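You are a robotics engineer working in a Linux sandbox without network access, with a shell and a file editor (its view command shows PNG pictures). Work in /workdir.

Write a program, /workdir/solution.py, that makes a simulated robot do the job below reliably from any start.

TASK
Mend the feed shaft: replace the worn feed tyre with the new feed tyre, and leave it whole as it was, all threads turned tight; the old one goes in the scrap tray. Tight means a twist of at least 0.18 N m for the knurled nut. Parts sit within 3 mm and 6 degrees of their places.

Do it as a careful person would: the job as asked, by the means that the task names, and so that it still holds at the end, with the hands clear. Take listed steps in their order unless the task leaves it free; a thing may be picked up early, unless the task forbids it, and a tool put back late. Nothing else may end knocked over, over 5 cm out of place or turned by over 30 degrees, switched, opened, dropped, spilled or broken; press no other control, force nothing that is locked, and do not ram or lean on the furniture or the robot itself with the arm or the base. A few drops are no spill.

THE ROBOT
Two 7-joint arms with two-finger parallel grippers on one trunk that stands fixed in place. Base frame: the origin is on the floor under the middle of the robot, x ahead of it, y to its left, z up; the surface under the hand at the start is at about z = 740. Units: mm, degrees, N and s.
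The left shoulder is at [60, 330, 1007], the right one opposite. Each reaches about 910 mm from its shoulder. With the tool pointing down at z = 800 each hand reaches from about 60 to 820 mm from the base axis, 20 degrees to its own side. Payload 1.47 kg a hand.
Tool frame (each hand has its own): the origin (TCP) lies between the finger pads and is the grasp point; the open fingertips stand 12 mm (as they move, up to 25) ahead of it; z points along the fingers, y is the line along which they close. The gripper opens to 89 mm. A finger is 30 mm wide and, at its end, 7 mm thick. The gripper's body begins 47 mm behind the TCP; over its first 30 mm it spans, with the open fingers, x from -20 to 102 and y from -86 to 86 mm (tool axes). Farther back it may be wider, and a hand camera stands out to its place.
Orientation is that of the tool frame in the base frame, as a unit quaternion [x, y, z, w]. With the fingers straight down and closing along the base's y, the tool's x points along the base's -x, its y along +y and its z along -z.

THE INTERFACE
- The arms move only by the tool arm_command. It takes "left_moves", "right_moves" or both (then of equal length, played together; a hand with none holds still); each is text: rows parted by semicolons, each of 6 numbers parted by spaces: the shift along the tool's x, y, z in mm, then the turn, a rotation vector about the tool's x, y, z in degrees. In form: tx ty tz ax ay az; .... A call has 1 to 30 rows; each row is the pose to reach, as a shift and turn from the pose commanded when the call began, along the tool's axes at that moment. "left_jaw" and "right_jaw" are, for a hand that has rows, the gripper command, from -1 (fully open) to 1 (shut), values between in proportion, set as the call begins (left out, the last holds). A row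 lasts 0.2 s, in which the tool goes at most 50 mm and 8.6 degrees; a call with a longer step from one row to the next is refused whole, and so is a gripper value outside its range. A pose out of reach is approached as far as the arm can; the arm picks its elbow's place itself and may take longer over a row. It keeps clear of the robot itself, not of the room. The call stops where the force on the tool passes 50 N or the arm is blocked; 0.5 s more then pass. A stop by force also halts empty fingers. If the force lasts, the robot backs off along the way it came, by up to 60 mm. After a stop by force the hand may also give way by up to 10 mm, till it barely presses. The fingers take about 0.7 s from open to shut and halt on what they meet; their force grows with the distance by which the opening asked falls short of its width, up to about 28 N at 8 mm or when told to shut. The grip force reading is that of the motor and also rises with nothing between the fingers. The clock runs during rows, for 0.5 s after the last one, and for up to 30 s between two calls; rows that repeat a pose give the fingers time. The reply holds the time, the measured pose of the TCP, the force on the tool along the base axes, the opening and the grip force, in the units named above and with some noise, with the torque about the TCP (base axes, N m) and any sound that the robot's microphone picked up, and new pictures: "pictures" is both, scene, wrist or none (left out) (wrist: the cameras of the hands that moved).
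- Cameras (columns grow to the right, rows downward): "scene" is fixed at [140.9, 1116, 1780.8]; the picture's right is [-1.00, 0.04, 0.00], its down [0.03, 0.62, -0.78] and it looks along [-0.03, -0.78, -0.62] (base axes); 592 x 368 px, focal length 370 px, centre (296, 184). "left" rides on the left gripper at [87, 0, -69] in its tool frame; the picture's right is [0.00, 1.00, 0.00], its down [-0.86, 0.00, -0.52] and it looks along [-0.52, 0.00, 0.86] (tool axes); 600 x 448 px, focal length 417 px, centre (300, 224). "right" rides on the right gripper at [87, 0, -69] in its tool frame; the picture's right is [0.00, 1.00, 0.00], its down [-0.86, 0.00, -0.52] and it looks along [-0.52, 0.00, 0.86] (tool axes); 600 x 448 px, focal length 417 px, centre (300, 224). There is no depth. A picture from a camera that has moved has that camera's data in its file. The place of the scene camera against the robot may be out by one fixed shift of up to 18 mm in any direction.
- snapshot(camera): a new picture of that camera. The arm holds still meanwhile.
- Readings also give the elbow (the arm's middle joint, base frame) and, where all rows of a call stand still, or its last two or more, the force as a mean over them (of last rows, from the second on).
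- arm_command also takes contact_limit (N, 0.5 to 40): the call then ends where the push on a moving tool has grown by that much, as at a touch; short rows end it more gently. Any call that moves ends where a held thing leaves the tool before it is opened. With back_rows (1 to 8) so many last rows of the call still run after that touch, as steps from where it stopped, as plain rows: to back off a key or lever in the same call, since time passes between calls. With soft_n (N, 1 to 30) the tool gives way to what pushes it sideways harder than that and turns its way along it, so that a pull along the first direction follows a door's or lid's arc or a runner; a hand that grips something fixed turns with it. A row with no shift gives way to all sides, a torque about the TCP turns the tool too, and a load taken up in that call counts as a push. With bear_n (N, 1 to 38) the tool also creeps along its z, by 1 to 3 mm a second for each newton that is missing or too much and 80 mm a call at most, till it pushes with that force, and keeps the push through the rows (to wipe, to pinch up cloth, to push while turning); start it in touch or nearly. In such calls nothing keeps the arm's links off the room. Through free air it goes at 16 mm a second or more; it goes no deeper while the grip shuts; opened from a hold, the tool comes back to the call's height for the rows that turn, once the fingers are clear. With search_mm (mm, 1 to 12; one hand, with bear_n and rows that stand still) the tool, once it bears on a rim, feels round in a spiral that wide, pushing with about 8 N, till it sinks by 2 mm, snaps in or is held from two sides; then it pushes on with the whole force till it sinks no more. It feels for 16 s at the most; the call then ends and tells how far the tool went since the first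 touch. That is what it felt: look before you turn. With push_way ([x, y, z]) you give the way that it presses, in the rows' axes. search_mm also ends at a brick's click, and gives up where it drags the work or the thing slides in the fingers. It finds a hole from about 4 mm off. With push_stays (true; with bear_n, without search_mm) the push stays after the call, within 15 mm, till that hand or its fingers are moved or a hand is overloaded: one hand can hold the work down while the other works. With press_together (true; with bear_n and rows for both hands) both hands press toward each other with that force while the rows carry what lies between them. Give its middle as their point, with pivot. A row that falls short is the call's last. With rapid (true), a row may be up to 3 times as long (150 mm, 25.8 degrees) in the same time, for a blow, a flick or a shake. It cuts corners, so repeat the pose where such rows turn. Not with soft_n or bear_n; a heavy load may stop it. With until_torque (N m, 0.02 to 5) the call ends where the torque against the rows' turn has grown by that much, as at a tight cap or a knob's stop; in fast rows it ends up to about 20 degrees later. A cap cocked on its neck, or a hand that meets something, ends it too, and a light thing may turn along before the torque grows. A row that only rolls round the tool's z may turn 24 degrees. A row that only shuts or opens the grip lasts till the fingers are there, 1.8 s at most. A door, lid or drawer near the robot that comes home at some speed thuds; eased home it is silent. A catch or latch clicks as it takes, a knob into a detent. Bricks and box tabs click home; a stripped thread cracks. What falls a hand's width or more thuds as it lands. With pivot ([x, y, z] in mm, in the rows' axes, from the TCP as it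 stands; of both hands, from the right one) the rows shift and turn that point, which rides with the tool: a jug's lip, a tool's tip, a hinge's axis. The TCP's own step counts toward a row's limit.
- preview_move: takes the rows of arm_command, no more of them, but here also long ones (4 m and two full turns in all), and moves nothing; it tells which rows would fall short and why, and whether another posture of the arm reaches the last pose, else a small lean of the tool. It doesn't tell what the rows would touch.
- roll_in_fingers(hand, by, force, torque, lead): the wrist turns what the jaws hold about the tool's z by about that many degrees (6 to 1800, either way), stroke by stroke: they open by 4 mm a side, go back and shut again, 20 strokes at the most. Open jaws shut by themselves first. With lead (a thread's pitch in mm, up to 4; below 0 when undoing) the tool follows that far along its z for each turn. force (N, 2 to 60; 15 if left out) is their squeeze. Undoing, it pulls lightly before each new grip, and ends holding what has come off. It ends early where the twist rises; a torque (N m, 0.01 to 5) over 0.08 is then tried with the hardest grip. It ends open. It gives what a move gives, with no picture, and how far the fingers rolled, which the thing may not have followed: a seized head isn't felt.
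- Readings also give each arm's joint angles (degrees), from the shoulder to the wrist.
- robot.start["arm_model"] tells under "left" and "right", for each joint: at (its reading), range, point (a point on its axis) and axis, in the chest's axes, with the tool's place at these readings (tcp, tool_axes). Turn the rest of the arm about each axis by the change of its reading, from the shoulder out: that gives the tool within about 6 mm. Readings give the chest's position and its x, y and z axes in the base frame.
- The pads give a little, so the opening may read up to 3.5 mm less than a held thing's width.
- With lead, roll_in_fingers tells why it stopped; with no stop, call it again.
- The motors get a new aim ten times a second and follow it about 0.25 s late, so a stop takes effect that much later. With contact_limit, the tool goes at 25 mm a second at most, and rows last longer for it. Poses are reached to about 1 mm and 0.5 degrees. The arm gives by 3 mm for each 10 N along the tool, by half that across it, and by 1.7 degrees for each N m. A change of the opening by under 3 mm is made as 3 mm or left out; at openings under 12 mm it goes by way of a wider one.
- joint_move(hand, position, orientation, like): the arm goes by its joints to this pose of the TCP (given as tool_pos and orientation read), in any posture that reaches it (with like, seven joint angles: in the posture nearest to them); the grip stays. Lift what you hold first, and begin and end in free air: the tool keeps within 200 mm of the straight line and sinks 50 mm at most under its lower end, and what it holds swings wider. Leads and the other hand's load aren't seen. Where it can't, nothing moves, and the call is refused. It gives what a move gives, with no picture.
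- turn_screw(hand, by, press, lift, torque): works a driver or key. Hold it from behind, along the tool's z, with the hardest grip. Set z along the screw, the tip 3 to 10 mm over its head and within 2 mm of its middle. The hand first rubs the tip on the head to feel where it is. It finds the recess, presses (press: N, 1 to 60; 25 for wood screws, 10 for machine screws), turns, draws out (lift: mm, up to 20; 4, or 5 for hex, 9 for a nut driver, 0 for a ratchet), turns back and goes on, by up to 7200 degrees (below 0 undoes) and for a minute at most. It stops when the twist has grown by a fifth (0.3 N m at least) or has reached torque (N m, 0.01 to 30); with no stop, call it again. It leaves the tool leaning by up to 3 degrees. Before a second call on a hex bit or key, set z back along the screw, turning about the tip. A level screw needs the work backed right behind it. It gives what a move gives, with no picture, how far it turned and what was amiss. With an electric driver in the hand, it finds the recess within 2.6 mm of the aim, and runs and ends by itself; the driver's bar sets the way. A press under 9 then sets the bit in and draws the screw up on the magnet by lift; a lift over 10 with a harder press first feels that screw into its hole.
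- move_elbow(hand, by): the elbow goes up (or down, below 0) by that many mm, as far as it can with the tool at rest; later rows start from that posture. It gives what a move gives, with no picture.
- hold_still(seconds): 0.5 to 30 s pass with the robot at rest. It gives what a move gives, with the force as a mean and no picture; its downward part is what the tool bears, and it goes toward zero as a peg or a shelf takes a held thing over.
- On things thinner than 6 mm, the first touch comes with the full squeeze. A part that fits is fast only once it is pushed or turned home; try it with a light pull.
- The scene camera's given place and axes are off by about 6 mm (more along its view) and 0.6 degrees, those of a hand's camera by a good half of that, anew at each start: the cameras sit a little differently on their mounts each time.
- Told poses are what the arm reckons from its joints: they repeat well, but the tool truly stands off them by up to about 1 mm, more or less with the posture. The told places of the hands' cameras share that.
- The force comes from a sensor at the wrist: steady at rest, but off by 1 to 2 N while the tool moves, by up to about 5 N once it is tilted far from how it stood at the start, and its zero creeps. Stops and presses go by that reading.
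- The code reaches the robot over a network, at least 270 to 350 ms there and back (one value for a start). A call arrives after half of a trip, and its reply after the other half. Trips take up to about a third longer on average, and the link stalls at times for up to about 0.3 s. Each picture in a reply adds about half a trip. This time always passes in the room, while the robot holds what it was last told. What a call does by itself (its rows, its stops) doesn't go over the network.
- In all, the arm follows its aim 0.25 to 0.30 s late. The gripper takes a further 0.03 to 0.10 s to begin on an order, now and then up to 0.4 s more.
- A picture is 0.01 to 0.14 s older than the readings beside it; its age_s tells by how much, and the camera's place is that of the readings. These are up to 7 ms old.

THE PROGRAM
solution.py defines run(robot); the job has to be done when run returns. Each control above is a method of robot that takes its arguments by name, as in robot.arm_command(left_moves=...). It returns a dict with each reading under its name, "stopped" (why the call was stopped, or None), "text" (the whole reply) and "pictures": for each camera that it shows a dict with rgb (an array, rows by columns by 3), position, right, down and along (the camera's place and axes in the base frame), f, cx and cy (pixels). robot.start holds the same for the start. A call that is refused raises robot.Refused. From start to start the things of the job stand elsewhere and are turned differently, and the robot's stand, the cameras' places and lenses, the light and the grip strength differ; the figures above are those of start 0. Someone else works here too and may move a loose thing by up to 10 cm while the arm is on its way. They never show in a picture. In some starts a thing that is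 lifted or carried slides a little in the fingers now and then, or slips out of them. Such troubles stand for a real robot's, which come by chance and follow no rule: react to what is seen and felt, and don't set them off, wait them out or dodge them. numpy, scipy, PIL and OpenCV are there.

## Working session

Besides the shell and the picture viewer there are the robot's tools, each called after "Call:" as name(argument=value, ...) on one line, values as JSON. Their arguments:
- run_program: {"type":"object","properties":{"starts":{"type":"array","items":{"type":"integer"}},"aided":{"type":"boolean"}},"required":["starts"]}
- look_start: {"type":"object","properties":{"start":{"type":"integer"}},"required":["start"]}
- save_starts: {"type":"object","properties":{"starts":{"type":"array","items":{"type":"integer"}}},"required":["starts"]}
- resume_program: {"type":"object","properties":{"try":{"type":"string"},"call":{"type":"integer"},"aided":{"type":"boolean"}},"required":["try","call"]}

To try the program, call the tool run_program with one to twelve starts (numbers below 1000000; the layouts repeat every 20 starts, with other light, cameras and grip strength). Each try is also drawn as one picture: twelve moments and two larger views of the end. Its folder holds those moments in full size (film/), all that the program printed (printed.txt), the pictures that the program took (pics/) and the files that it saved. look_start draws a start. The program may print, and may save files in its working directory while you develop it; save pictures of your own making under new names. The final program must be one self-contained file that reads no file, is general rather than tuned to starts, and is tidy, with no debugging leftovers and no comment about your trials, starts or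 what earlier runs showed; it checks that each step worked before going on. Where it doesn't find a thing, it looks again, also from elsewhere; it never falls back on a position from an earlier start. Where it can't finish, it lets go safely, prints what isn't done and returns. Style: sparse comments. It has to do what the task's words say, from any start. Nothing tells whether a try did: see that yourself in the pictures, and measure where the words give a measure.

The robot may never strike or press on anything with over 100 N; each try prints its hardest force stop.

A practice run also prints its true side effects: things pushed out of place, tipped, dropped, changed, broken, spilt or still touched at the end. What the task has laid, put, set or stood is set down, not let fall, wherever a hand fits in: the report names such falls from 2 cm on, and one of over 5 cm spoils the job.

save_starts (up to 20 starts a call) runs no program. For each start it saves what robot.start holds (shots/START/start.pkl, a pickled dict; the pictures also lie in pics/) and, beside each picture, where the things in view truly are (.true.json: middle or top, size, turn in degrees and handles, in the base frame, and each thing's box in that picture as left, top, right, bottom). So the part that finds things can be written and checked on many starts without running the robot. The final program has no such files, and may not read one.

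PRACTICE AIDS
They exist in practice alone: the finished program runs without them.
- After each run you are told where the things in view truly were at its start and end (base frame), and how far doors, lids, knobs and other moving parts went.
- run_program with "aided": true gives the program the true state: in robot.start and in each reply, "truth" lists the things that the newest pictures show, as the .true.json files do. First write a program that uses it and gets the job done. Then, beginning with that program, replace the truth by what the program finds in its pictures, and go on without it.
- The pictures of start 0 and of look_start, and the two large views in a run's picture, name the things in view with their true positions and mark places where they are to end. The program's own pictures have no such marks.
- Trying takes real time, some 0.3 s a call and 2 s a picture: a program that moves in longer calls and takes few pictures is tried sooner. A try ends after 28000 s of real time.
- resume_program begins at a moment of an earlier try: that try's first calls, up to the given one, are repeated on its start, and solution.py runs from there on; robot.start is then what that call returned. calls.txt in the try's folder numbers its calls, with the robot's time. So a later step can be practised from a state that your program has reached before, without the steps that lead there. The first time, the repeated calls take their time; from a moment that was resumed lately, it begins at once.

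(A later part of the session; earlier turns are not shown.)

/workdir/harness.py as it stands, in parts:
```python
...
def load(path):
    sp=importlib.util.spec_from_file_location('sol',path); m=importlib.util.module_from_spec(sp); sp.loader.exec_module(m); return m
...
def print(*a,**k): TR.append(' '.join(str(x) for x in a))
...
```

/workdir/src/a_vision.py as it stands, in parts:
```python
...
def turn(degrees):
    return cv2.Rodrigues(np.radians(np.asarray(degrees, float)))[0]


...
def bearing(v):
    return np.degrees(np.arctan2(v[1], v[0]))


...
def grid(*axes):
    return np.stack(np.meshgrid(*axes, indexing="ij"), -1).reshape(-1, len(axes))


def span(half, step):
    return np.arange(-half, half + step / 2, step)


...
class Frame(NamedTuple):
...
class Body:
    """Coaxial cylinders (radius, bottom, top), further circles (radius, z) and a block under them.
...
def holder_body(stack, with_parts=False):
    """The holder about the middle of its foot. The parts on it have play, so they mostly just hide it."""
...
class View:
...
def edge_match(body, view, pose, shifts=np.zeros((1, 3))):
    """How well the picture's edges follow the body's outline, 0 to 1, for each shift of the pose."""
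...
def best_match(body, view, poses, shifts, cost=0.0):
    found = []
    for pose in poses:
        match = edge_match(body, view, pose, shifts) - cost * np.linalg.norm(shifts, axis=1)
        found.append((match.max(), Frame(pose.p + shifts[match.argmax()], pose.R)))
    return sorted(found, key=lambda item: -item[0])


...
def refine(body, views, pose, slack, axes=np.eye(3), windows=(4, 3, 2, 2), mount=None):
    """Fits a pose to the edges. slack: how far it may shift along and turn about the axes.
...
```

Call:
run_program(starts=[310,330,350,370,400,405,409,412,413,416,418,419])

```text
start 310: the program ran to its end; ended at 553 s after 301 calls; force stops 0; side effects: none; picture: runs/027_start310/film.png
truly, at the start (base frame, mm): drive gear middle [605.0, -110.0, 774.0], turned -90.0 degrees; new feed tyre middle [651.0, 135.0, 752.0], turned 159.0 degrees; long spacer middle [605.0, -110.0, 831.0], turned -90.0 degrees; guide disc middle [605.0, -110.0, 850.0], turned -90.0 degrees; brass bush middle [605.0, -110.0, 864.0], turned -90.0 degrees; knurled nut middle [605.0, -110.0, 879.0], turned -90.0 degrees; worn feed tyre middle [605.0, -110.0, 806.0], turned -90.0 degrees; scrap tray inside top [730.0, -289.0, 743.0], turned -83.0 degrees; shaft holder middle [605.0, -110.0, 813.0], turned -90.0 degrees
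truly, at the end (base frame, mm): drive gear middle [605.0, -110.0, 774.0], turned -90.0 degrees; new feed tyre middle [605.0, -110.0, 806.0], turned 143.0 degrees; long spacer middle [605.0, -110.0, 831.0], turned -90.0 degrees; guide disc middle [605.0, -109.0, 850.0], turned -90.0 degrees; brass bush middle [605.0, -110.0, 864.0], turned -90.0 degrees; knurled nut middle [605.0, -110.0, 879.0], turned 80.0 degrees; worn feed tyre middle [732.0, -293.0, 756.0], turned -93.0 degrees; scrap tray inside top [730.0, -289.0, 743.0], turned -83.0 degrees
the knurled nut is tight at 0.28 N m
the feed shaft is mended

start 330: the program ran to its end; ended at 614 s after 320 calls; force stops 1, the hardest at 50 N; side effects: none; picture: runs/027_start330/film.png
truly, at the start (base frame, mm): drive gear middle [605.0, -110.0, 774.0], turned -90.0 degrees; new feed tyre middle [651.0, 135.0, 752.0], turned 159.0 degrees; long spacer middle [605.0, -110.0, 831.0], turned -90.0 degrees; guide disc middle [605.0, -110.0, 850.0], turned -90.0 degrees; brass bush middle [605.0, -110.0, 864.0], turned -90.0 degrees; knurled nut middle [605.0, -110.0, 879.0], turned -90.0 degrees; worn feed tyre middle [605.0, -110.0, 806.0], turned -90.0 degrees; scrap tray inside top [730.0, -289.0, 743.0], turned -83.0 degrees; shaft holder middle [605.0, -110.0, 813.0], turned -90.0 degrees
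truly, at the end (base frame, mm): drive gear middle [601.0, -108.0, 774.0], turned -86.0 degrees; new feed tyre middle [602.0, -108.0, 806.0], turned 140.0 degrees; long spacer middle [602.0, -108.0, 831.0], turned -91.0 degrees; guide disc middle [601.0, -107.0, 850.0], turned -87.0 degrees; brass bush middle [601.0, -107.0, 864.0], turned -88.0 degrees; knurled nut middle [601.0, -108.0, 879.0], turned 133.0 degrees; worn feed tyre middle [729.0, -286.0, 756.0], turned -106.0 degrees; scrap tray inside top [730.0, -289.0, 743.0], turned -83.0 degrees
setback: the right arm fell short of its aim: stopped in row 14 (right hand): the force on the tool passed its limit at 50 N (the readings are from after the stop); the commanded pose is now the measured one
the knurled nut is tight at 0.28 N m
the feed shaft is mended

start 350: the program ran to its end; ended at 568 s after 305 calls; force stops 0; side effects: none; picture: runs/027_start350/film.png
truly, at the start (base frame, mm): drive gear middle [605.0, -110.0, 774.0], turned -90.0 degrees; new feed tyre middle [651.0, 135.0, 752.0], turned 159.0 degrees; long spacer middle [605.0, -110.0, 831.0], turned -90.0 degrees; guide disc middle [605.0, -110.0, 850.0], turned -90.0 degrees; brass bush middle [605.0, -110.0, 864.0], turned -90.0 degrees; knurled nut middle [605.0, -110.0, 879.0], turned -90.0 degrees; worn feed tyre middle [605.0, -110.0, 806.0], turned -90.0 degrees; scrap tray inside top [730.0, -289.0, 743.0], turned -83.0 degrees; shaft holder middle [605.0, -110.0, 813.0], turned -90.0 degrees
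truly, at the end (base frame, mm): drive gear middle [605.0, -110.0, 774.0], turned -90.0 degrees; new feed tyre middle [605.0, -110.0, 806.0], turned 144.0 degrees; worn feed tyre middle [727.0, -293.0, 756.0], turned -96.0 degrees; scrap tray inside top [730.0, -289.0, 743.0], turned -83.0 degrees
truly, parts that move: brown carton back bottom flap turns from 90 (shut) to 0 (open) degrees: 0 at the start, 0 to 0 on the way, 0 at the end
the knurled nut is tight at 0.33 N m
the feed shaft is mended

start 370: the program ran to its end; ended at 586 s after 325 calls; force stops 0; side effects: none; picture: runs/027_start370/film.png
truly, at the start (base frame, mm): drive gear middle [605.0, -110.0, 774.0], turned -90.0 degrees; new feed tyre middle [651.0, 135.0, 752.0], turned 159.0 degrees; long spacer middle [605.0, -110.0, 831.0], turned -90.0 degrees; guide disc middle [605.0, -110.0, 850.0], turned -90.0 degrees; brass bush middle [605.0, -110.0, 864.0], turned -90.0 degrees; knurled nut middle [605.0, -110.0, 879.0], turned -90.0 degrees; worn feed tyre middle [605.0, -110.0, 806.0], turned -90.0 degrees; scrap tray inside top [730.0, -289.0, 743.0], turned -83.0 degrees
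truly, at the end (base frame, mm): drive gear middle [605.0, -110.0, 774.0], turned -90.0 degrees; new feed tyre middle [605.0, -110.0, 806.0], turned 143.0 degrees; long spacer middle [604.0, -110.0, 831.0], turned -90.0 degrees; guide disc middle [605.0, -110.0, 850.0], turned -91.0 degrees; brass bush middle [605.0, -110.0, 864.0], turned -91.0 degrees; knurled nut middle [605.0, -110.0, 879.0], turned 82.0 degrees; worn feed tyre middle [727.0, -283.0, 756.0], turned -110.0 degrees; scrap tray inside top [730.0, -289.0, 743.0], turned -83.0 degrees
the knurled nut is tight at 0.28 N m
the feed shaft is mended

start 400: the program ran to its end; ended at 607 s after 330 calls; force stops 0; side effects: none; picture: runs/027_start400/film.png
truly, at the start (base frame, mm): drive gear middle [605.0, 40.0, 774.0], turned -90.0 degrees; new feed tyre middle [567.0, 367.0, 752.0], turned 36.0 degrees; long spacer middle [605.0, 40.0, 831.0], turned -90.0 degrees; guide disc middle [605.0, 40.0, 850.0], turned -90.0 degrees; brass bush middle [605.0, 40.0, 864.0], turned -90.0 degrees; knurled nut middle [605.0, 40.0, 879.0], turned -90.0 degrees; worn feed tyre middle [605.0, 40.0, 806.0], turned -90.0 degrees; scrap tray inside top [677.0, -124.0, 743.0], turned -96.0 degrees
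truly, at the end (base frame, mm): drive gear middle [601.0, 42.0, 774.0], turned -86.0 degrees; new feed tyre middle [602.0, 43.0, 806.0], turned -5.0 degrees; guide disc middle [602.0, 42.0, 850.0], turned -85.0 degrees; knurled nut middle [602.0, 42.0, 879.0], turned 99.0 degrees; worn feed tyre middle [683.0, -125.0, 756.0], turned -103.0 degrees; scrap tray inside top [677.0, -124.0, 743.0], turned -96.0 degrees
the knurled nut is tight at 0.25 N m
the feed shaft is mended

start 405: the program ran to its end; ended at 703 s after 352 calls; force stops 0; side effects: none; picture: runs/027_start405/film.png
truly, at the start (base frame, mm): drive gear middle [605.0, -160.0, 774.0], turned -90.0 degrees; new feed tyre middle [591.0, -26.0, 752.0], turned 38.0 degrees; long spacer middle [605.0, -160.0, 831.0], turned -90.0 degrees; guide disc middle [605.0, -160.0, 850.0], turned -90.0 degrees; brass bush middle [605.0, -160.0, 864.0], turned -90.0 degrees; knurled nut middle [605.0, -160.0, 879.0], turned -90.0 degrees; worn feed tyre middle [605.0, -160.0, 806.0], turned -90.0 degrees; scrap tray inside top [677.0, -333.0, 743.0], turned -82.0 degrees; shaft holder middle [605.0, -160.0, 813.0], turned -90.0 degrees
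truly, at the end (base frame, mm): drive gear middle [605.0, -160.0, 774.0], turned -90.0 degrees; new feed tyre middle [605.0, -160.0, 806.0], turned 13.0 degrees; long spacer middle [605.0, -160.0, 831.0], turned -91.0 degrees; guide disc middle [605.0, -160.0, 850.0], turned -91.0 degrees; brass bush middle [605.0, -160.0, 864.0], turned -92.0 degrees; knurled nut middle [605.0, -160.0, 879.0], turned -104.0 degrees; worn feed tyre middle [679.0, -330.0, 756.0], turned -92.0 degrees; scrap tray inside top [677.0, -333.0, 743.0], turned -82.0 degrees
setback: the new feed tyre is no longer where it was
setback: the knurled nut slipped out of the fingers
the knurled nut is tight at 0.29 N m
the feed shaft is mended

start 409: the program ran to its end; ended at 580 s after 320 calls; force stops 0; side effects: none; picture: runs/027_start409/film.png
truly, at the start (base frame, mm): drive gear middle [505.0, -10.0, 774.0], turned -90.0 degrees; new feed tyre middle [543.0, 238.0, 752.0], turned -158.0 degrees; long spacer middle [505.0, -10.0, 831.0], turned -90.0 degrees; guide disc middle [505.0, -10.0, 850.0], turned -90.0 degrees; brass bush middle [505.0, -10.0, 864.0], turned -90.0 degrees; knurled nut middle [505.0, -10.0, 879.0], turned -90.0 degrees; worn feed tyre middle [505.0, -10.0, 806.0], turned -90.0 degrees; scrap tray inside top [584.0, -168.0, 743.0], turned -102.0 degrees; shaft holder middle [505.0, -10.0, 813.0], turned -90.0 degrees; scrap tray middle [584.0, -168.0, 754.0], turned -102.0 degrees
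truly, at the end (base frame, mm): drive gear middle [504.0, -10.0, 774.0], turned -90.0 degrees; new feed tyre middle [505.0, -10.0, 806.0], turned -169.0 degrees; long spacer middle [505.0, -10.0, 831.0], turned -82.0 degrees; guide disc middle [505.0, -10.0, 850.0], turned -84.0 degrees; brass bush middle [504.0, -9.0, 864.0], turned -89.0 degrees; knurled nut middle [504.0, -10.0, 879.0], turned 60.0 degrees; worn feed tyre middle [584.0, -168.0, 756.0], turned -108.0 degrees; scrap tray inside top [584.0, -168.0, 743.0], turned -102.0 degrees
setback: the new feed tyre is no longer where it was
the knurled nut is tight at 0.25 N m
the feed shaft is mended

start 412: the program ran to its end; ended at 562 s after 318 calls; force stops 0; side effects: none; picture: runs/027_start412/film.png
truly, at the start (base frame, mm): drive gear middle [455.0, -10.0, 774.0], turned -90.0 degrees; new feed tyre middle [443.0, 133.0, 752.0], turned -4.0 degrees; long spacer middle [455.0, -10.0, 831.0], turned -90.0 degrees; guide disc middle [455.0, -10.0, 850.0], turned -90.0 degrees; brass bush middle [455.0, -10.0, 864.0], turned -90.0 degrees; knurled nut middle [455.0, -10.0, 879.0], turned -90.0 degrees; worn feed tyre middle [455.0, -10.0, 806.0], turned -90.0 degrees; scrap tray inside top [546.0, -168.0, 743.0], turned -102.0 degrees; shaft holder middle [455.0, -10.0, 813.0], turned -90.0 degrees; scrap tray middle [546.0, -168.0, 754.0], turned -102.0 degrees
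truly, at the end (base frame, mm): drive gear middle [455.0, -10.0, 774.0], turned -90.0 degrees; new feed tyre middle [455.0, -9.0, 806.0], turned -16.0 degrees; long spacer middle [455.0, -10.0, 831.0], turned -91.0 degrees; guide disc middle [455.0, -10.0, 850.0], turned -91.0 degrees; brass bush middle [455.0, -10.0, 864.0], turned -91.0 degrees; knurled nut middle [455.0, -10.0, 879.0], turned 45.0 degrees; worn feed tyre middle [548.0, -172.0, 756.0], turned -111.0 degrees; scrap tray inside top [546.0, -168.0, 743.0], turned -102.0 degrees
the knurled nut is tight at 0.26 N m
the feed shaft is mended

start 413: the program ran to its end; ended at 515 s after 287 calls; force stops 0; side effects: none; picture: runs/027_start413/film.png
truly, at the start (base frame, mm): drive gear middle [505.0, -60.0, 774.0], turned -90.0 degrees; new feed tyre middle [493.0, 73.0, 752.0], turned -173.0 degrees; long spacer middle [505.0, -60.0, 831.0], turned -90.0 degrees; guide disc middle [505.0, -60.0, 850.0], turned -90.0 degrees; brass bush middle [505.0, -60.0, 864.0], turned -90.0 degrees; knurled nut middle [505.0, -60.0, 879.0], turned -90.0 degrees; worn feed tyre middle [505.0, -60.0, 806.0], turned -90.0 degrees; scrap tray inside top [580.0, -240.0, 743.0], turned -97.0 degrees; shaft holder middle [505.0, -60.0, 813.0], turned -90.0 degrees; scrap tray middle [580.0, -240.0, 754.0], turned -97.0 degrees
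truly, at the end (base frame, mm): drive gear middle [505.0, -60.0, 774.0], turned -90.0 degrees; new feed tyre middle [505.0, -60.0, 806.0], turned -171.0 degrees; long spacer middle [504.0, -60.0, 831.0], turned -75.0 degrees; guide disc middle [505.0, -60.0, 850.0], turned -90.0 degrees; brass bush middle [505.0, -60.0, 864.0], turned -88.0 degrees; knurled nut middle [505.0, -60.0, 879.0], turned 1.0 degrees; worn feed tyre middle [579.0, -245.0, 756.0], turned -112.0 degrees; scrap tray inside top [580.0, -240.0, 743.0], turned -97.0 degrees
the knurled nut is tight at 0.27 N m
the feed shaft is mended

start 416: the program ran to its end; ended at 580 s after 304 calls; force stops 0; side effects: none; picture: runs/027_start416/film.png
truly, at the start (base frame, mm): drive gear middle [605.0, -10.0, 774.0], turned -90.0 degrees; new feed tyre middle [640.0, 96.0, 752.0], turned 40.0 degrees; long spacer middle [605.0, -10.0, 831.0], turned -90.0 degrees; guide disc middle [605.0, -10.0, 850.0], turned -90.0 degrees; brass bush middle [605.0, -10.0, 864.0], turned -90.0 degrees; knurled nut middle [605.0, -10.0, 879.0], turned -90.0 degrees; worn feed tyre middle [605.0, -10.0, 806.0], turned -90.0 degrees; scrap tray inside top [702.0, -180.0, 743.0], turned -111.0 degrees; shaft holder middle [605.0, -10.0, 813.0], turned -90.0 degrees
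truly, at the end (base frame, mm): drive gear middle [605.0, -10.0, 774.0], turned -90.0 degrees; new feed tyre middle [605.0, -10.0, 806.0], turned 35.0 degrees; long spacer middle [604.0, -10.0, 831.0], turned 78.0 degrees; guide disc middle [604.0, -10.0, 850.0], turned -89.0 degrees; brass bush middle [604.0, -10.0, 864.0], turned -84.0 degrees; knurled nut middle [605.0, -10.0, 879.0], turned 19.0 degrees; worn feed tyre middle [705.0, -180.0, 756.0], turned -92.0 degrees
setback: the long spacer is no longer where it was
the knurled nut is tight at 0.25 N m
the feed shaft is mended

start 418: the program ran to its end; ended at 538 s after 306 calls; force stops 0; side effects: none; picture: runs/027_start418/film.png
truly, at the start (base frame, mm): drive gear middle [555.0, -110.0, 774.0], turned -90.0 degrees; new feed tyre middle [566.0, 139.0, 752.0], turned -150.0 degrees; long spacer middle [555.0, -110.0, 831.0], turned -90.0 degrees; guide disc middle [555.0, -110.0, 850.0], turned -90.0 degrees; brass bush middle [555.0, -110.0, 864.0], turned -90.0 degrees; knurled nut middle [555.0, -110.0, 879.0], turned -90.0 degrees; worn feed tyre middle [555.0, -110.0, 806.0], turned -90.0 degrees; scrap tray inside top [648.0, -282.0, 743.0], turned -73.0 degrees; shaft holder middle [555.0, -110.0, 813.0], turned -90.0 degrees
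truly, at the end (base frame, mm): drive gear middle [555.0, -110.0, 774.0], turned -90.0 degrees; new feed tyre middle [555.0, -110.0, 806.0], turned -169.0 degrees; long spacer middle [554.0, -110.0, 831.0], turned -89.0 degrees; guide disc middle [555.0, -110.0, 850.0], turned -90.0 degrees; brass bush middle [555.0, -111.0, 864.0], turned -88.0 degrees; knurled nut middle [555.0, -110.0, 879.0], turned 61.0 degrees; worn feed tyre middle [643.0, -290.0, 756.0], turned -95.0 degrees; scrap tray inside top [648.0, -282.0, 743.0], turned -73.0 degrees
the knurled nut is tight at 0.32 N m
the feed shaft is mended

start 419: the program ran to its end; ended at 616 s after 358 calls; force stops 0; side effects: none; picture: runs/027_start419/film.png
truly, at the start (base frame, mm): drive gear middle [555.0, -160.0, 774.0], turned -90.0 degrees; new feed tyre middle [603.0, 145.0, 757.0], turned -163.0 degrees; long spacer middle [555.0, -160.0, 831.0], turned -90.0 degrees; guide disc middle [555.0, -160.0, 850.0], turned -90.0 degrees; brass bush middle [555.0, -160.0, 864.0], turned -90.0 degrees; knurled nut middle [555.0, -160.0, 879.0], turned -90.0 degrees; worn feed tyre middle [555.0, -160.0, 806.0], turned -90.0 degrees; scrap tray inside top [638.0, -337.0, 743.0], turned -109.0 degrees; shaft holder middle [555.0, -160.0, 813.0], turned -90.0 degrees
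truly, at the end (base frame, mm): drive gear middle [555.0, -160.0, 774.0], turned -90.0 degrees; new feed tyre middle [555.0, -160.0, 806.0], turned -98.0 degrees; long spacer middle [555.0, -160.0, 831.0], turned -91.0 degrees; guide disc middle [555.0, -160.0, 850.0], turned -85.0 degrees; brass bush middle [555.0, -160.0, 864.0], turned -92.0 degrees; knurled nut middle [555.0, -160.0, 879.0], turned 4.0 degrees; worn feed tyre middle [637.0, -339.0, 756.0], turned -95.0 degrees; scrap tray inside top [638.0, -337.0, 743.0], turned -109.0 degrees
truly, parts that move: brown carton back bottom flap turns from 90 (shut) to 0 (open) degrees: 0 at the start, 0 to 0 on the way, 0 at the end
setback: the guide disc is no longer where it was
the knurled nut is tight at 0.29 N m
the feed shaft is mended
```

```bash
cd /workdir && cat > t13.py <<'EOF'
# holder pose through a run's pictures, from camera data alone
import glob,cv2,numpy as np,json,sys
sys.path.insert(0,'/workdir'); import solution as m
np.set_printoptions(suppress=True,precision=1,linewidth=200)
d='runs/'+sys.argv[1]; H=m.Frame(np.array([float(sys.argv[2]),float(sys.argv[3]),740.5]))
cam=m.Frame(np.array([87.,0,-69]),np.array([[0,1,0],[-0.857,0,-0.515],[-0.515,0,0.857]]).T)
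body=m.Body(block=m.PLATE,covers=m.holder_body([m.WORN,m.SPACER,m.DISC,m.BUSH,m.NUT]).covers)
for p in sorted(glob.glob(d+'/pics/*_right.png')):
    j=json.load(open(p[:-3]+'json')); j['rgb']=cv2.imread(p)[...,::-1]
    E=m.Frame(np.array(j['position']),np.array([j[k] for k in('right','down','along')]).T)
    R=E.R@cam.R.T; tool=m.Frame(E.p-R@cam.p,R)
    v=m.View(j,tool,50.,np.zeros(6))
    poses=[m.Frame(H.p,m.turn(m.UP*a)) for a in m.span(9,3)]
    pose=m.best_match(body,v,poses,m.grid(m.span(8,1),m.span(8,1),[0]))[0][1]; pose=m.refine(body,[v],pose,(3,3,0,0,0,3),windows=(3,2,2))
    s=m.edge_match(body,v,pose)[0]
    print(p.split('/')[-1][:3],tool.p,'tilt %.0f'%np.degrees(np.arctan2(-R[2,0],-R[2,2])),('holder %s %.1f (%.2f)'%(pose.p[:2]-H.p[:2],m.bearing(pose.R[:,0]),s)) if s>0.6 else '')
EOF
python3 t13.py 027_start330 605 -110 > /tmp/a.txt; python3 t13.py 027_start400 605 40 > /tmp/b.txt; paste <(cut -c1-75 /tmp/a.txt | awk '{printf "%-76s\n",$0}') /tmp/b.txt
```

```text
000 [ 403.1 -228.9 1075.3] tilt 0 holder [2.2 0.5] 0.1 (0.92)               	000 [ 371.1 -125.9 1138.8] tilt 0 holder [2.8 3.6] 0.1 (0.95)
004 [ 608.3 -109.4  982.8] tilt 0 holder [1.2 0.5] 0.1 (0.92)               	004 [605.3  40.8 983.8] tilt 0 holder [ 1.5 -0.5] 0.2 (0.91)
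007 [ 606.4 -109.1  943.1] tilt 0 holder [-0.7 -2.3] 0.1 (0.86)             	007 [604.2  38.9 943.7] tilt 0 holder [-1.7 -0.5] 0.3 (0.92)
009 [ 606.5 -110.1  983.3] tilt 0 holder [ 1.5 -2.5] 0.1 (0.92)             	009 [604.7  38.5 981.7] tilt 0 holder [ 0.5 -1.6] 0.3 (0.92)
012 [ 578.  -100.3  945. ] tilt 30 holder [2.1 0.4] 0.4 (0.94)              	012 [574.8  42.2 943.7] tilt 30 holder [ 1.6 -0. ] 0.3 (0.94)
015 [ 607.3 -109.8  942.9] tilt 0 holder [1.5 0.9] 0.1 (0.93)               	015 [605.7  39.9 943.1] tilt -0 holder [ 1.1 -0. ] 0.1 (0.96)
018 [ 605.8 -109.9  942.9] tilt 0 holder [0.8 0.7] 0.1 (0.93)               	018 [604.7  39.8 943.5] tilt -0 holder [1.2 0.3] 0.2 (0.95)
020 [ 604.8 -110.6  930.2] tilt 0 holder [1.2 0.4] 0.1 (0.91)               	020 [605.   39.9 930.4] tilt 0 holder [ 1.4 -0.7] 0.2 (0.95)
025 [ 605.4 -110.1  899.7] tilt 0 holder [-0.5  1.2] 0.3 (0.91)             	025 [604.8  41.  899.3] tilt 0 holder [1.3 1.4] 0.3 (0.95)
032 [ 604.8 -111.5  902.2] tilt 0 holder [-0.3  1. ] 0.3 (0.91)             	032 [604.4  40.  902.1] tilt 0 holder [1.3 0.9] 0.2 (0.96)
039 [ 605.8 -111.3  901.8] tilt 0 holder [-0.4  0.9] 0.3 (0.89)             	038 [604.2  39.8 903.8] tilt -0 holder [-1.3  3.2] 3.5 (0.96)
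045 [ 604.8 -111.5  904.2] tilt 0 holder [-0.5  0.9] 0.4 (0.92)             	043 [601.7  42.1 904.3] tilt 0 holder [-2.5  3. ] 3.5 (0.96)
050 [ 604.4 -111.   905.5] tilt -0 holder [0.3 1.7] 1.1 (0.90)              	049 [601.5  41.5 904.4] tilt -0 holder [-1.6  3.2] 3.5 (0.96)
056 [ 603.7 -111.   905.7] tilt 0 holder [0.1 1.4] 1.1 (0.89)               	056 [601.7  41.7 909.1] tilt -0 holder [-2.4  3. ] 3.7 (0.96)
063 [ 603.7 -111.1  909.5] tilt -0 holder [-2.   2.9] 3.7 (0.91)            	063 [601.3  41.4 909.5] tilt -0 holder [-1.7  3.1] 3.8 (0.95)
069 [ 601.7 -109.   910.9] tilt 0 holder [-2.3  3.2] 3.8 (0.89)             	069 [601.3  41.1 911.7] tilt 0 holder [-1.8  3.1] 3.9 (0.95)
076 [ 601.  -108.1  911.3] tilt -0 holder [-1.8  2.5] 4.0 (0.97)            	076 [600.8  42.3 912.3] tilt 0 holder [-2.2  1.3] 3.9 (0.92)
086 [ 631.8 -210.4  942.9] tilt 0 holder [-1.8  2.9] 4.1 (0.94)             	086 [586.  -66.1 942.5] tilt 0 holder [-2.2  2.5] 4.1 (0.97)
088 [ 655.7 -211.3  977.9] tilt 0 holder [-1.7  2.6] 4.2 (0.97)             	088 [600.6  41.8 943. ] tilt 0 holder [-2.   1.8] 4.0 (0.95)
091 [ 655.6 -211.4  978. ] tilt 0 holder [-2.4  0.1] 2.5 (0.94)             	090 [600.9  42.7 925.1] tilt 0 holder [-2.   1.5] 4.0 (0.95)
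094 [ 601.  -109.5  943.5] tilt -0 holder [-0.9  2.7] 4.1 (0.92)            	095 [600.8  42.5 885.6] tilt 0 holder [-2.4  2.3] 3.8 (0.92)
096 [ 601.8 -108.5  925.4] tilt -0 holder [-0.9  3.1] 4.1 (0.93)            	104 [536.7 126.2 943.1] tilt 0 holder [-1.4  1.8] 3.9 (0.82)
100 [ 602.6 -108.   885.4] tilt 0 holder [-2.4  3.1] 4.0 (0.95)             	107 [601.8  41.9 942.2] tilt -0 holder [-2.   1.8] 4.0 (0.94)
110 [626.9  -5.3 942.8] tilt 0 holder [-1.5  3.2] 4.0 (0.92)                	109 [602.2  42.  924.1] tilt -0 holder [-1.9  1.5] 4.0 (0.95)
112 [ 602.  -108.5  943.3] tilt 0 holder [-2.5  2.6] 4.0 (0.93)             	114 [602.   42.4 870.9] tilt -0 holder [-2.1  2.3] 3.9 (0.92)
114 [ 601.5 -108.5  924.4] tilt 0 holder [-0.9  3.1] 4.1 (0.92)             	123 [525.6 -30.  942.6] tilt -0 holder [-1.8  2.9] 4.0 (0.95)
119 [ 602.5 -108.2  871.6] tilt 0 holder [-2.6  3.3] 4.0 (0.89)             	125 [602.   41.9 943.7] tilt 0 holder [-2.   1.8] 4.0 (0.96)
128 [ 606.  -270.7  942.9] tilt 0 holder [-2.   2.2] 4.0 (0.97)             	127 [601.9  42.4 929.5] tilt 0 holder [-2.   1.7] 4.0 (0.95)
131 [ 602.9 -108.1  943.3] tilt -0 holder [-0.8  3. ] 4.1 (0.94)            	132 [601.3  42.2 850.5] tilt 0 holder [-2.2  2. ] 3.8 (0.93)
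133 [ 602.2 -108.2  929.2] tilt -0 holder [-0.9  3.2] 4.1 (0.94)            	142 [ 570.3 -129.1  943.2] tilt 0 holder [-2.3  3. ] 4.2 (0.98)
137 [ 602.6 -107.7  850.2] tilt 0 holder [-1.8  3.6] 3.8 (0.93)             	144 [601.3  42.6 942.6] tilt 0 holder [-1.8  1.6] 4.0 (0.96)
147 [ 567.1 -210.1  943.4] tilt 0 holder [-1.3  1.7] 4.0 (0.91)             	146 [594.2  43.3 929.6] tilt 30 holder [-1.9  2.2] 4.1 (0.94)
149 [ 602.6 -107.4  942.9] tilt 0 holder [-0.8  3. ] 4.1 (0.94)             	151 [594.1  43.  825.9] tilt 30 holder [-1.7  1.5] 3.3 (0.81)
151 [ 595.3 -106.3  929.3] tilt 30 holder [-1.8  2.7] 4.3 (0.95)            	161 [ 682.9 -123.9  943.4] tilt -0 
156 [ 595.1 -105.5  826. ] tilt 30 holder [-1.5  3.8] 4.2 (0.93)            	187 [485.2 175.3 943.2] tilt -0 holder [-1.3  2.6] 3.8 (0.84)
169 [ 719.1 -288.6  942.8] tilt 0                                           	191 [483.6 178.1 822.1] tilt 30 holder [ 2.  -1.3] 3.9 (0.91)
171 [584.3  70.8 942.9] tilt 0 holder [-1.   3.6] 3.8 (0.96)                	196 [484.4 178.4 771.9] tilt 30 holder [ 8.5 -5. ] 3.3 (1.00)
176 [644.2 133.6 821.6] tilt 30                                             	198 [594.2  42.9 932.6] tilt 30 holder [-1.8  2. ] 4.0 (0.96)
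180 [644.1 134.9 772.2] tilt 30                                             	208 [603.3  42.  942.7] tilt 0 holder [-1.8  1.3] 3.9 (0.96)
182 [ 594.3 -105.2  933.4] tilt 30 holder [-1.4  2.8] 4.2 (0.99)            	210 [ 568.8 -129.5  942.5] tilt 0 holder [-2.3  2.6] 4.2 (0.98)
207 [ 603.  -108.3  942.4] tilt -0 holder [-2.4  2.8] 4.0 (0.94)            	214 [ 569.1 -130.1  824.4] tilt 0 
209 [ 566.3 -209.9  942.8] tilt 0 holder [-1.4  1.5] 4.0 (0.90)             	219 [ 569.2 -130.2  772.1] tilt -0 
213 [ 566.1 -211.1  824.8] tilt 0 holder [-1.9  3.7] 4.0 (0.98)             	221 [600.   42.6 949. ] tilt 0 holder [-2.   1.6] 4.0 (0.95)
217 [ 565.9 -210.2  772.7] tilt 0 holder [-2.2  4.1] 3.9 (0.98)             	238 [603.   41.7 942.3] tilt -0 holder [-1.9  1.5] 3.9 (0.96)
220 [ 602.  -108.2  949.9] tilt 0 holder [-2.1  2.7] 4.0 (0.94)             	240 [523.7 -31.  942.3] tilt 0 holder [-1.6  3.3] 4.0 (0.93)
232 [ 602.5 -107.5  943.2] tilt 0 holder [-0.7  3.3] 4.0 (0.95)             	244 [524.9 -30.4 806.2] tilt 0 holder [-0.9  1.7] 3.8 (0.97)
234 [ 606.3 -269.4  943.1] tilt 0 holder [-1.1  2.5] 4.0 (0.97)             	249 [525.1 -30.6 766.4] tilt 0 
238 [ 606.4 -271.4  805.9] tilt 0                                           	251 [600.9  42.6 944.1] tilt 0 holder [-1.8  1.7] 4.0 (0.96)
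242 [ 606.9 -271.2  767.5] tilt 0                                           	271 [602.5  42.2 942.8] tilt 0 holder [-2.   1.3] 4.0 (0.95)
245 [ 602.1 -107.4  944.2] tilt 0 holder [-2.   3.2] 3.9 (0.95)             	273 [537.4 126.1 942.5] tilt -0 holder [-1.6  1.8] 3.9 (0.83)
262 [ 603.3 -108.4  942.8] tilt -0 holder [-0.7  3.3] 4.1 (0.94)            	278 [539.9 129.6 809.4] tilt -0 
264 [625.7  -4.7 943.3] tilt 0 holder [-1.6  3. ] 3.9 (0.94)                	282 [539.8 129.1 767.7] tilt -0 
268 [626.3  -4.8 808.8] tilt 0 holder [-1.6  4.6] 3.6 (0.94)                	284 [599.6  42.4 944.3] tilt 0 holder [-2.   1.5] 4.0 (0.95)
272 [627.1  -5.4 768.5] tilt 0                                              	293 [602.9  42.3 942.9] tilt -0 holder [-1.9  1.6] 4.0 (0.95)
274 [ 602.6 -108.2  945.8] tilt 0 holder [-0.8  3.5] 4.1 (0.93)             	295 [585.6 -66.  942.5] tilt 0 holder [-2.1  2.5] 4.1 (0.97)
285 [ 602.9 -107.8  943.3] tilt 0 holder [-1.8  3.3] 3.9 (0.93)             	299 [586.5 -65.9 808.9] tilt -0 holder [-0.5  2.3] 4.0 (0.71)
287 [ 631.8 -210.1  942.9] tilt 0 holder [-1.1  3.3] 4.0 (0.95)             	303 [587.2 -66.1 767.7] tilt -0 holder [-1.3  2.2] 3.0 (0.86)
289 [ 657.2 -211.7  977.8] tilt 0 holder [-0.9  2.9] 4.0 (0.96)             	305 [601.3  42.7 945.4] tilt -0 holder [-1.8  1.6] 4.0 (0.95)
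292 [ 656.7 -211.8  978. ] tilt 0 holder [-3.9  0.2] 5.4 (0.95)             	317 [601.8  42.2 942.6] tilt 0 holder [-2.   1.7] 3.9 (0.95)
296 [ 632.6 -210.9  809.3] tilt 0 holder [-1.7  3.8] 4.1 (0.96)             	319 [600.6  42.2 938.9] tilt 0 holder [-2.   1.5] 3.9 (0.95)
300 [ 632.  -211.5  768.7] tilt 0 holder [-2.1  3.1] 3.9 (0.93)             	323 [600.7  42.1 909.2] tilt -0 holder [-1.7  1.5] 3.9 (0.96)
302 [ 602.4 -107.2  945.7] tilt 0 holder [-0.8  3.3] 4.0 (0.94)             	328 [600.4  41.8 908.7] tilt -0 holder [-2.1  1.4] 3.9 (0.95)
313 [ 602.  -109.   942.8] tilt 1 holder [-1.8  3.1] 3.8 (0.93)             	332 [601.   41.5 907.7] tilt -0 holder [-2.2  1.1] 3.8 (0.95)
315 [ 603.2 -107.9  936.4] tilt 0 holder [-1.9  3.2] 3.8 (0.95)             	336 [600.1  42.2 906.6] tilt 0 holder [-2.4  2.3] 3.8 (0.91)
319 [ 601.6 -107.3  906.6] tilt 0 holder [-2.   4.1] 4.0 (0.93)             	341 [600.6  42.  905.4] tilt -0 holder [-2.   0.9] 3.9 (0.94)
323 [ 603.  -108.9  906.4] tilt 0 holder [-1.5  4. ] 4.0 (0.95)             	345 [601.9  41.9 903.1] tilt 0 holder [-2.3  2.3] 3.8 (0.90)
328 [ 601.6 -107.9  906.2] tilt 0 holder [-1.5  3.7] 4.1 (0.94)             	349 [602.1  42.3 902.5] tilt 0 holder [-2.2  1. ] 3.9 (0.94)
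332 [ 602.7 -108.1  903.8] tilt 0 holder [-1.5  3.8] 4.1 (0.96)             	354 [601.   41.9 902.6] tilt -0 holder [-2.2  2.2] 3.9 (0.90)
336 [ 603.5 -108.8  903.1] tilt 0 holder [-1.6  3.8] 4.1 (0.95)             	359 [601.8  41.9 902.2] tilt 0 holder [-3.1  0.9] 3.9 (0.93)
341 [ 602.9 -108.9  902.1] tilt 0 holder [-1.5  3.7] 4.1 (0.95)             	369 [601.1  42.5 942.4] tilt 0 holder [-2.1  1.2] 3.9 (0.95)
345 [ 602.6 -108.7  900.8] tilt 0 holder [-1.5  3.9] 4.1 (0.95)             	372 [ 684.9 -124.6  942.5] tilt 0 
350 [ 602.7 -108.2  899.5] tilt -0 holder [-1.5  3.8] 4.1 (0.94)            	374 [ 652.  -144.3  977.6] tilt -0 
355 [ 601.8 -107.9  898.9] tilt 0 holder [-1.7  3. ] 4.1 (0.95)             	376 [ 650.5 -144.   978. ] tilt 0 
364 [ 602.1 -107.8  943.1] tilt 0 holder [-1.9  3. ] 4.0 (0.95)             	
366 [ 719.3 -288.8  942.3] tilt -0                                          	
```

```bash
cd /workdir && ls && ls runs 2>/dev/null | tail -5; wc -l solution.py; cat final.sh; cat build.sh
```

```text
__pycache__
aided1.py
build.sh
builds
col.py
d1.py
dims.py
drop.py
e1.py
e2.py
e3.py
e4.py
e5.py
e6.py
e7.py
ed.py
exp1.py
exp2.py
exp3.py
exp4.py
exp5.py
final.sh
fitgeo.py
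fk.py
harness.py
lay.py
lib0.py
logsheet.py
mont.py
ov.py
pics
runs
s4.py
sheet.py
short.py
shots
sol_cur.py
solution.py
src
src_v1
src_v2
src_v3
src_v4
src_v5
src_v6
start0
t1.py
t10.py
t11.py
t12.py
t13.py
t2.py
t3.py
t4.py
t5.py
t6.py
t7.py
t8.py
t9.py
tr.sh
v
vis.py
027_start412
027_start413
027_start416
027_start418
027_start419
1502 solution.py
#!/bin/bash
# final.sh: the self-contained solution.py
cd /workdir; python3 - <<'PY'
import re
s=''.join(open(f'src/{n}.py').read() for n in ('a_vision','b_arm','c_job'))
s=s.replace('def note(*words):\n    pass\n\n\n','')
s=re.sub(r'(?m)^ *note\(.*\)\n','',s)
assert 'note(' not in s
open('solution.py','w').write(s)
PY
python3 -m pyflakes solution.py 2>/dev/null; python3 -c "import solution"; wc -l solution.py; awk 'length>120' solution.py; cp solution.py builds/final_$(date +%d%H%M%S).py
#!/bin/bash
# build.sh: joins the sources and points solution.py at them through the harness
cd /workdir; mkdir -p builds; n=$(date +%d%H%M%S); cat src/a_vision.py src/b_arm.py src/c_job.py > builds/sol_$n.py; cp builds/sol_$n.py sol_cur.py
python3 -m pyflakes sol_cur.py 2>/dev/null; python3 -c "import sol_cur"
{ echo "import sys; sys.path.insert(0,'/workdir'); import harness, numpy as np"; if [ -n "$1" ]; then cat $1; else echo "body=None"; fi; echo "def run(robot): harness.run(robot,'/workdir/builds/sol_$n.py',body)"; } > solution.py
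```

```bash
cd /workdir && ls runs/027_start330 && cat runs/027_start330/printed.txt && head -30 runs/027_start330/calls.txt && wc -l runs/027_start330/calls.txt && cat harness.py
```

```text
calls.txt
film
film.png
pics
printed.txt
solution.py
setback: the right arm fell short of its aim: stopped in row 14 (right hand): the force on the tool passed its limit at 50 N (the readings are from after the stop); the commanded pose is now the measured one
the knurled nut is tight at 0.28 N m
the feed shaft is mended
1 5.0 s arm_command
2 7.1 s arm_command
3 7.4 s snapshot
4 12.4 s arm_command
5 12.8 s snapshot
6 15.6 s arm_command
7 16.1 s snapshot
8 19.2 s arm_command
9 19.5 s snapshot
10 21.5 s arm_command
11 22.6 s arm_command
12 22.9 s snapshot
13 25.3 s arm_command
14 25.7 s snapshot
15 27.6 s arm_command
16 28.0 s snapshot
17 29.2 s arm_command
18 31.1 s arm_command
19 35.2 s arm_command
20 35.5 s snapshot
21 36.9 s arm_command
22 39.4 s arm_command
23 43.0 s arm_command
24 46.9 s arm_command
25 47.2 s snapshot
26 48.5 s arm_command
27 51.2 s arm_command
28 54.7 s arm_command
29 58.6 s arm_command
30 58.9 s snapshot
320 runs/027_start330/calls.txt
# development wrapper: logs calls, pictures and (if aided) the truth
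import sys,pickle,time,traceback,importlib.util,numpy as np
np.set_printoptions(suppress=True,linewidth=250,precision=2)
def load(path):
    sp=importlib.util.spec_from_file_location('sol',path); m=importlib.util.module_from_spec(sp); sp.loader.exec_module(m); return m
import builtins
TR=[]
def print(*a,**k): TR.append(' '.join(str(x) for x in a))
class Wrap:
    def __init__(s,r):
        s._r=r; s.start=r.start; s.Refused=r.Refused; s.log=[]; s.last=dict(r.start); s.n=0; s.job=None; s.states={}; s.T={}
    def __getattr__(s,name):
        def call(**kw):
            t=time.time(); out=getattr(s._r,name)(**kw); s.n+=1
            fr=[f.name for f in traceback.extract_stack()[:-1] if 'sol_' in f.filename and f.name not in('run','attempt','command','<genexpr>','<lambda>')]
            tag='>'.join(fr[-3:])
            if name=='snapshot':
                h=kw['camera']; s.log.append(dict(n=s.n,tag=f'{s.n} '+'>'.join(fr[-3:-1]),hand=h,pic=out['pictures'][h],pos=s.last[h+'_tool_pos'],quat=s.last[h+'_orientation'],w=s.last[h+'_grip_width'],truth=out.get('truth'),mount=getattr(s.job,h).mount.copy(),white=getattr(s.job,h).white,holder=s.job.holder and tuple(s.job.holder),stack=[p.name for p in s.job.stack],held=getattr(s.job,h).held and (getattr(s.job,h).held.name,tuple(getattr(s.job,h).grip))))
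                ch=''
                for t_ in out.get('truth') or []:
                    if 'centre' in t_:
                        v=(t_['centre'],t_.get('tilt'),t_['yaw'] if 'holder' in t_['name'] else None)
                        if s.T.get(t_['name'])!=v and t_['name'] in s.T: ch+=f" [{t_['name']} {v[0]} tilt {v[1]} yaw {t_['yaw']}]"
                        s.T[t_['name']]=v
                print(f'{s.n:4d} look#{len(s.log)-1} {h} {tag}{ch}')
            elif name=='preview_move':
                if 'fall short' in out['text']: print(f'{s.n:4d} preview {out["text"][:130]}')
            else:
                s.last.update(out); h='left' if 'left_moves' in kw or kw.get('hand')=='left' else 'right'
                ex=' | '.join(l for l in out['text'].split('\n') if not l.startswith(('left_','right_','chest','t:','right joints','left joints')))
                if 'as much as was asked' in ex and 'force' in ex: ex='TOUCH '+ex[11:18]+(' heard' if 'heard' in ex else '')
                print(f"{s.n:4d} {out['t']:6.1f} ({time.time()-t:4.1f}) {h[0]} {tag} {out[h+'_tool_pos']} F{out[h+'_wrist_force']} Tz {out[h+'_wrist_torque'][2]} w{out[h+'_grip_width']} q{[int(q) for q in out[h+'_joint angles']]} {ex[:260]}")
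            return out
        return call
def make(robot,path):
    m=load(path); w=Wrap(robot)
    def note(*a):
        if len(a)==2 and isinstance(a[1],dict): return
        print('       *',*[np.round(x,2) if isinstance(x,(float,list,np.floating)) else x for x in a])
    m.note=note
    def say(*a): builtins.print(f'[{w.n} t{w.last["t"]:.0f}]',*a); print('!!!!!!',*a)
    m.print=say
    init=m.Job.__init__
    def init2(self,*a): w.job=self; init(self,*a)
    m.Job.__init__=init2
    return m,w
def run(robot,path,body=None):
    m,w=make(robot,path); t0=time.time()
    try: (body or (lambda m,w:m.run(w)))(m,w)
    except Exception: traceback.print_exc(file=sys.stdout)
    open('trace.txt','w').write('\n'.join(TR)+'\n')
    pickle.dump(w.log,open('log.pkl','wb')); builtins.print('real %.0f s, sim %.0f s, %d calls'%(time.time()-t0,w.last['t'],w.n))
```

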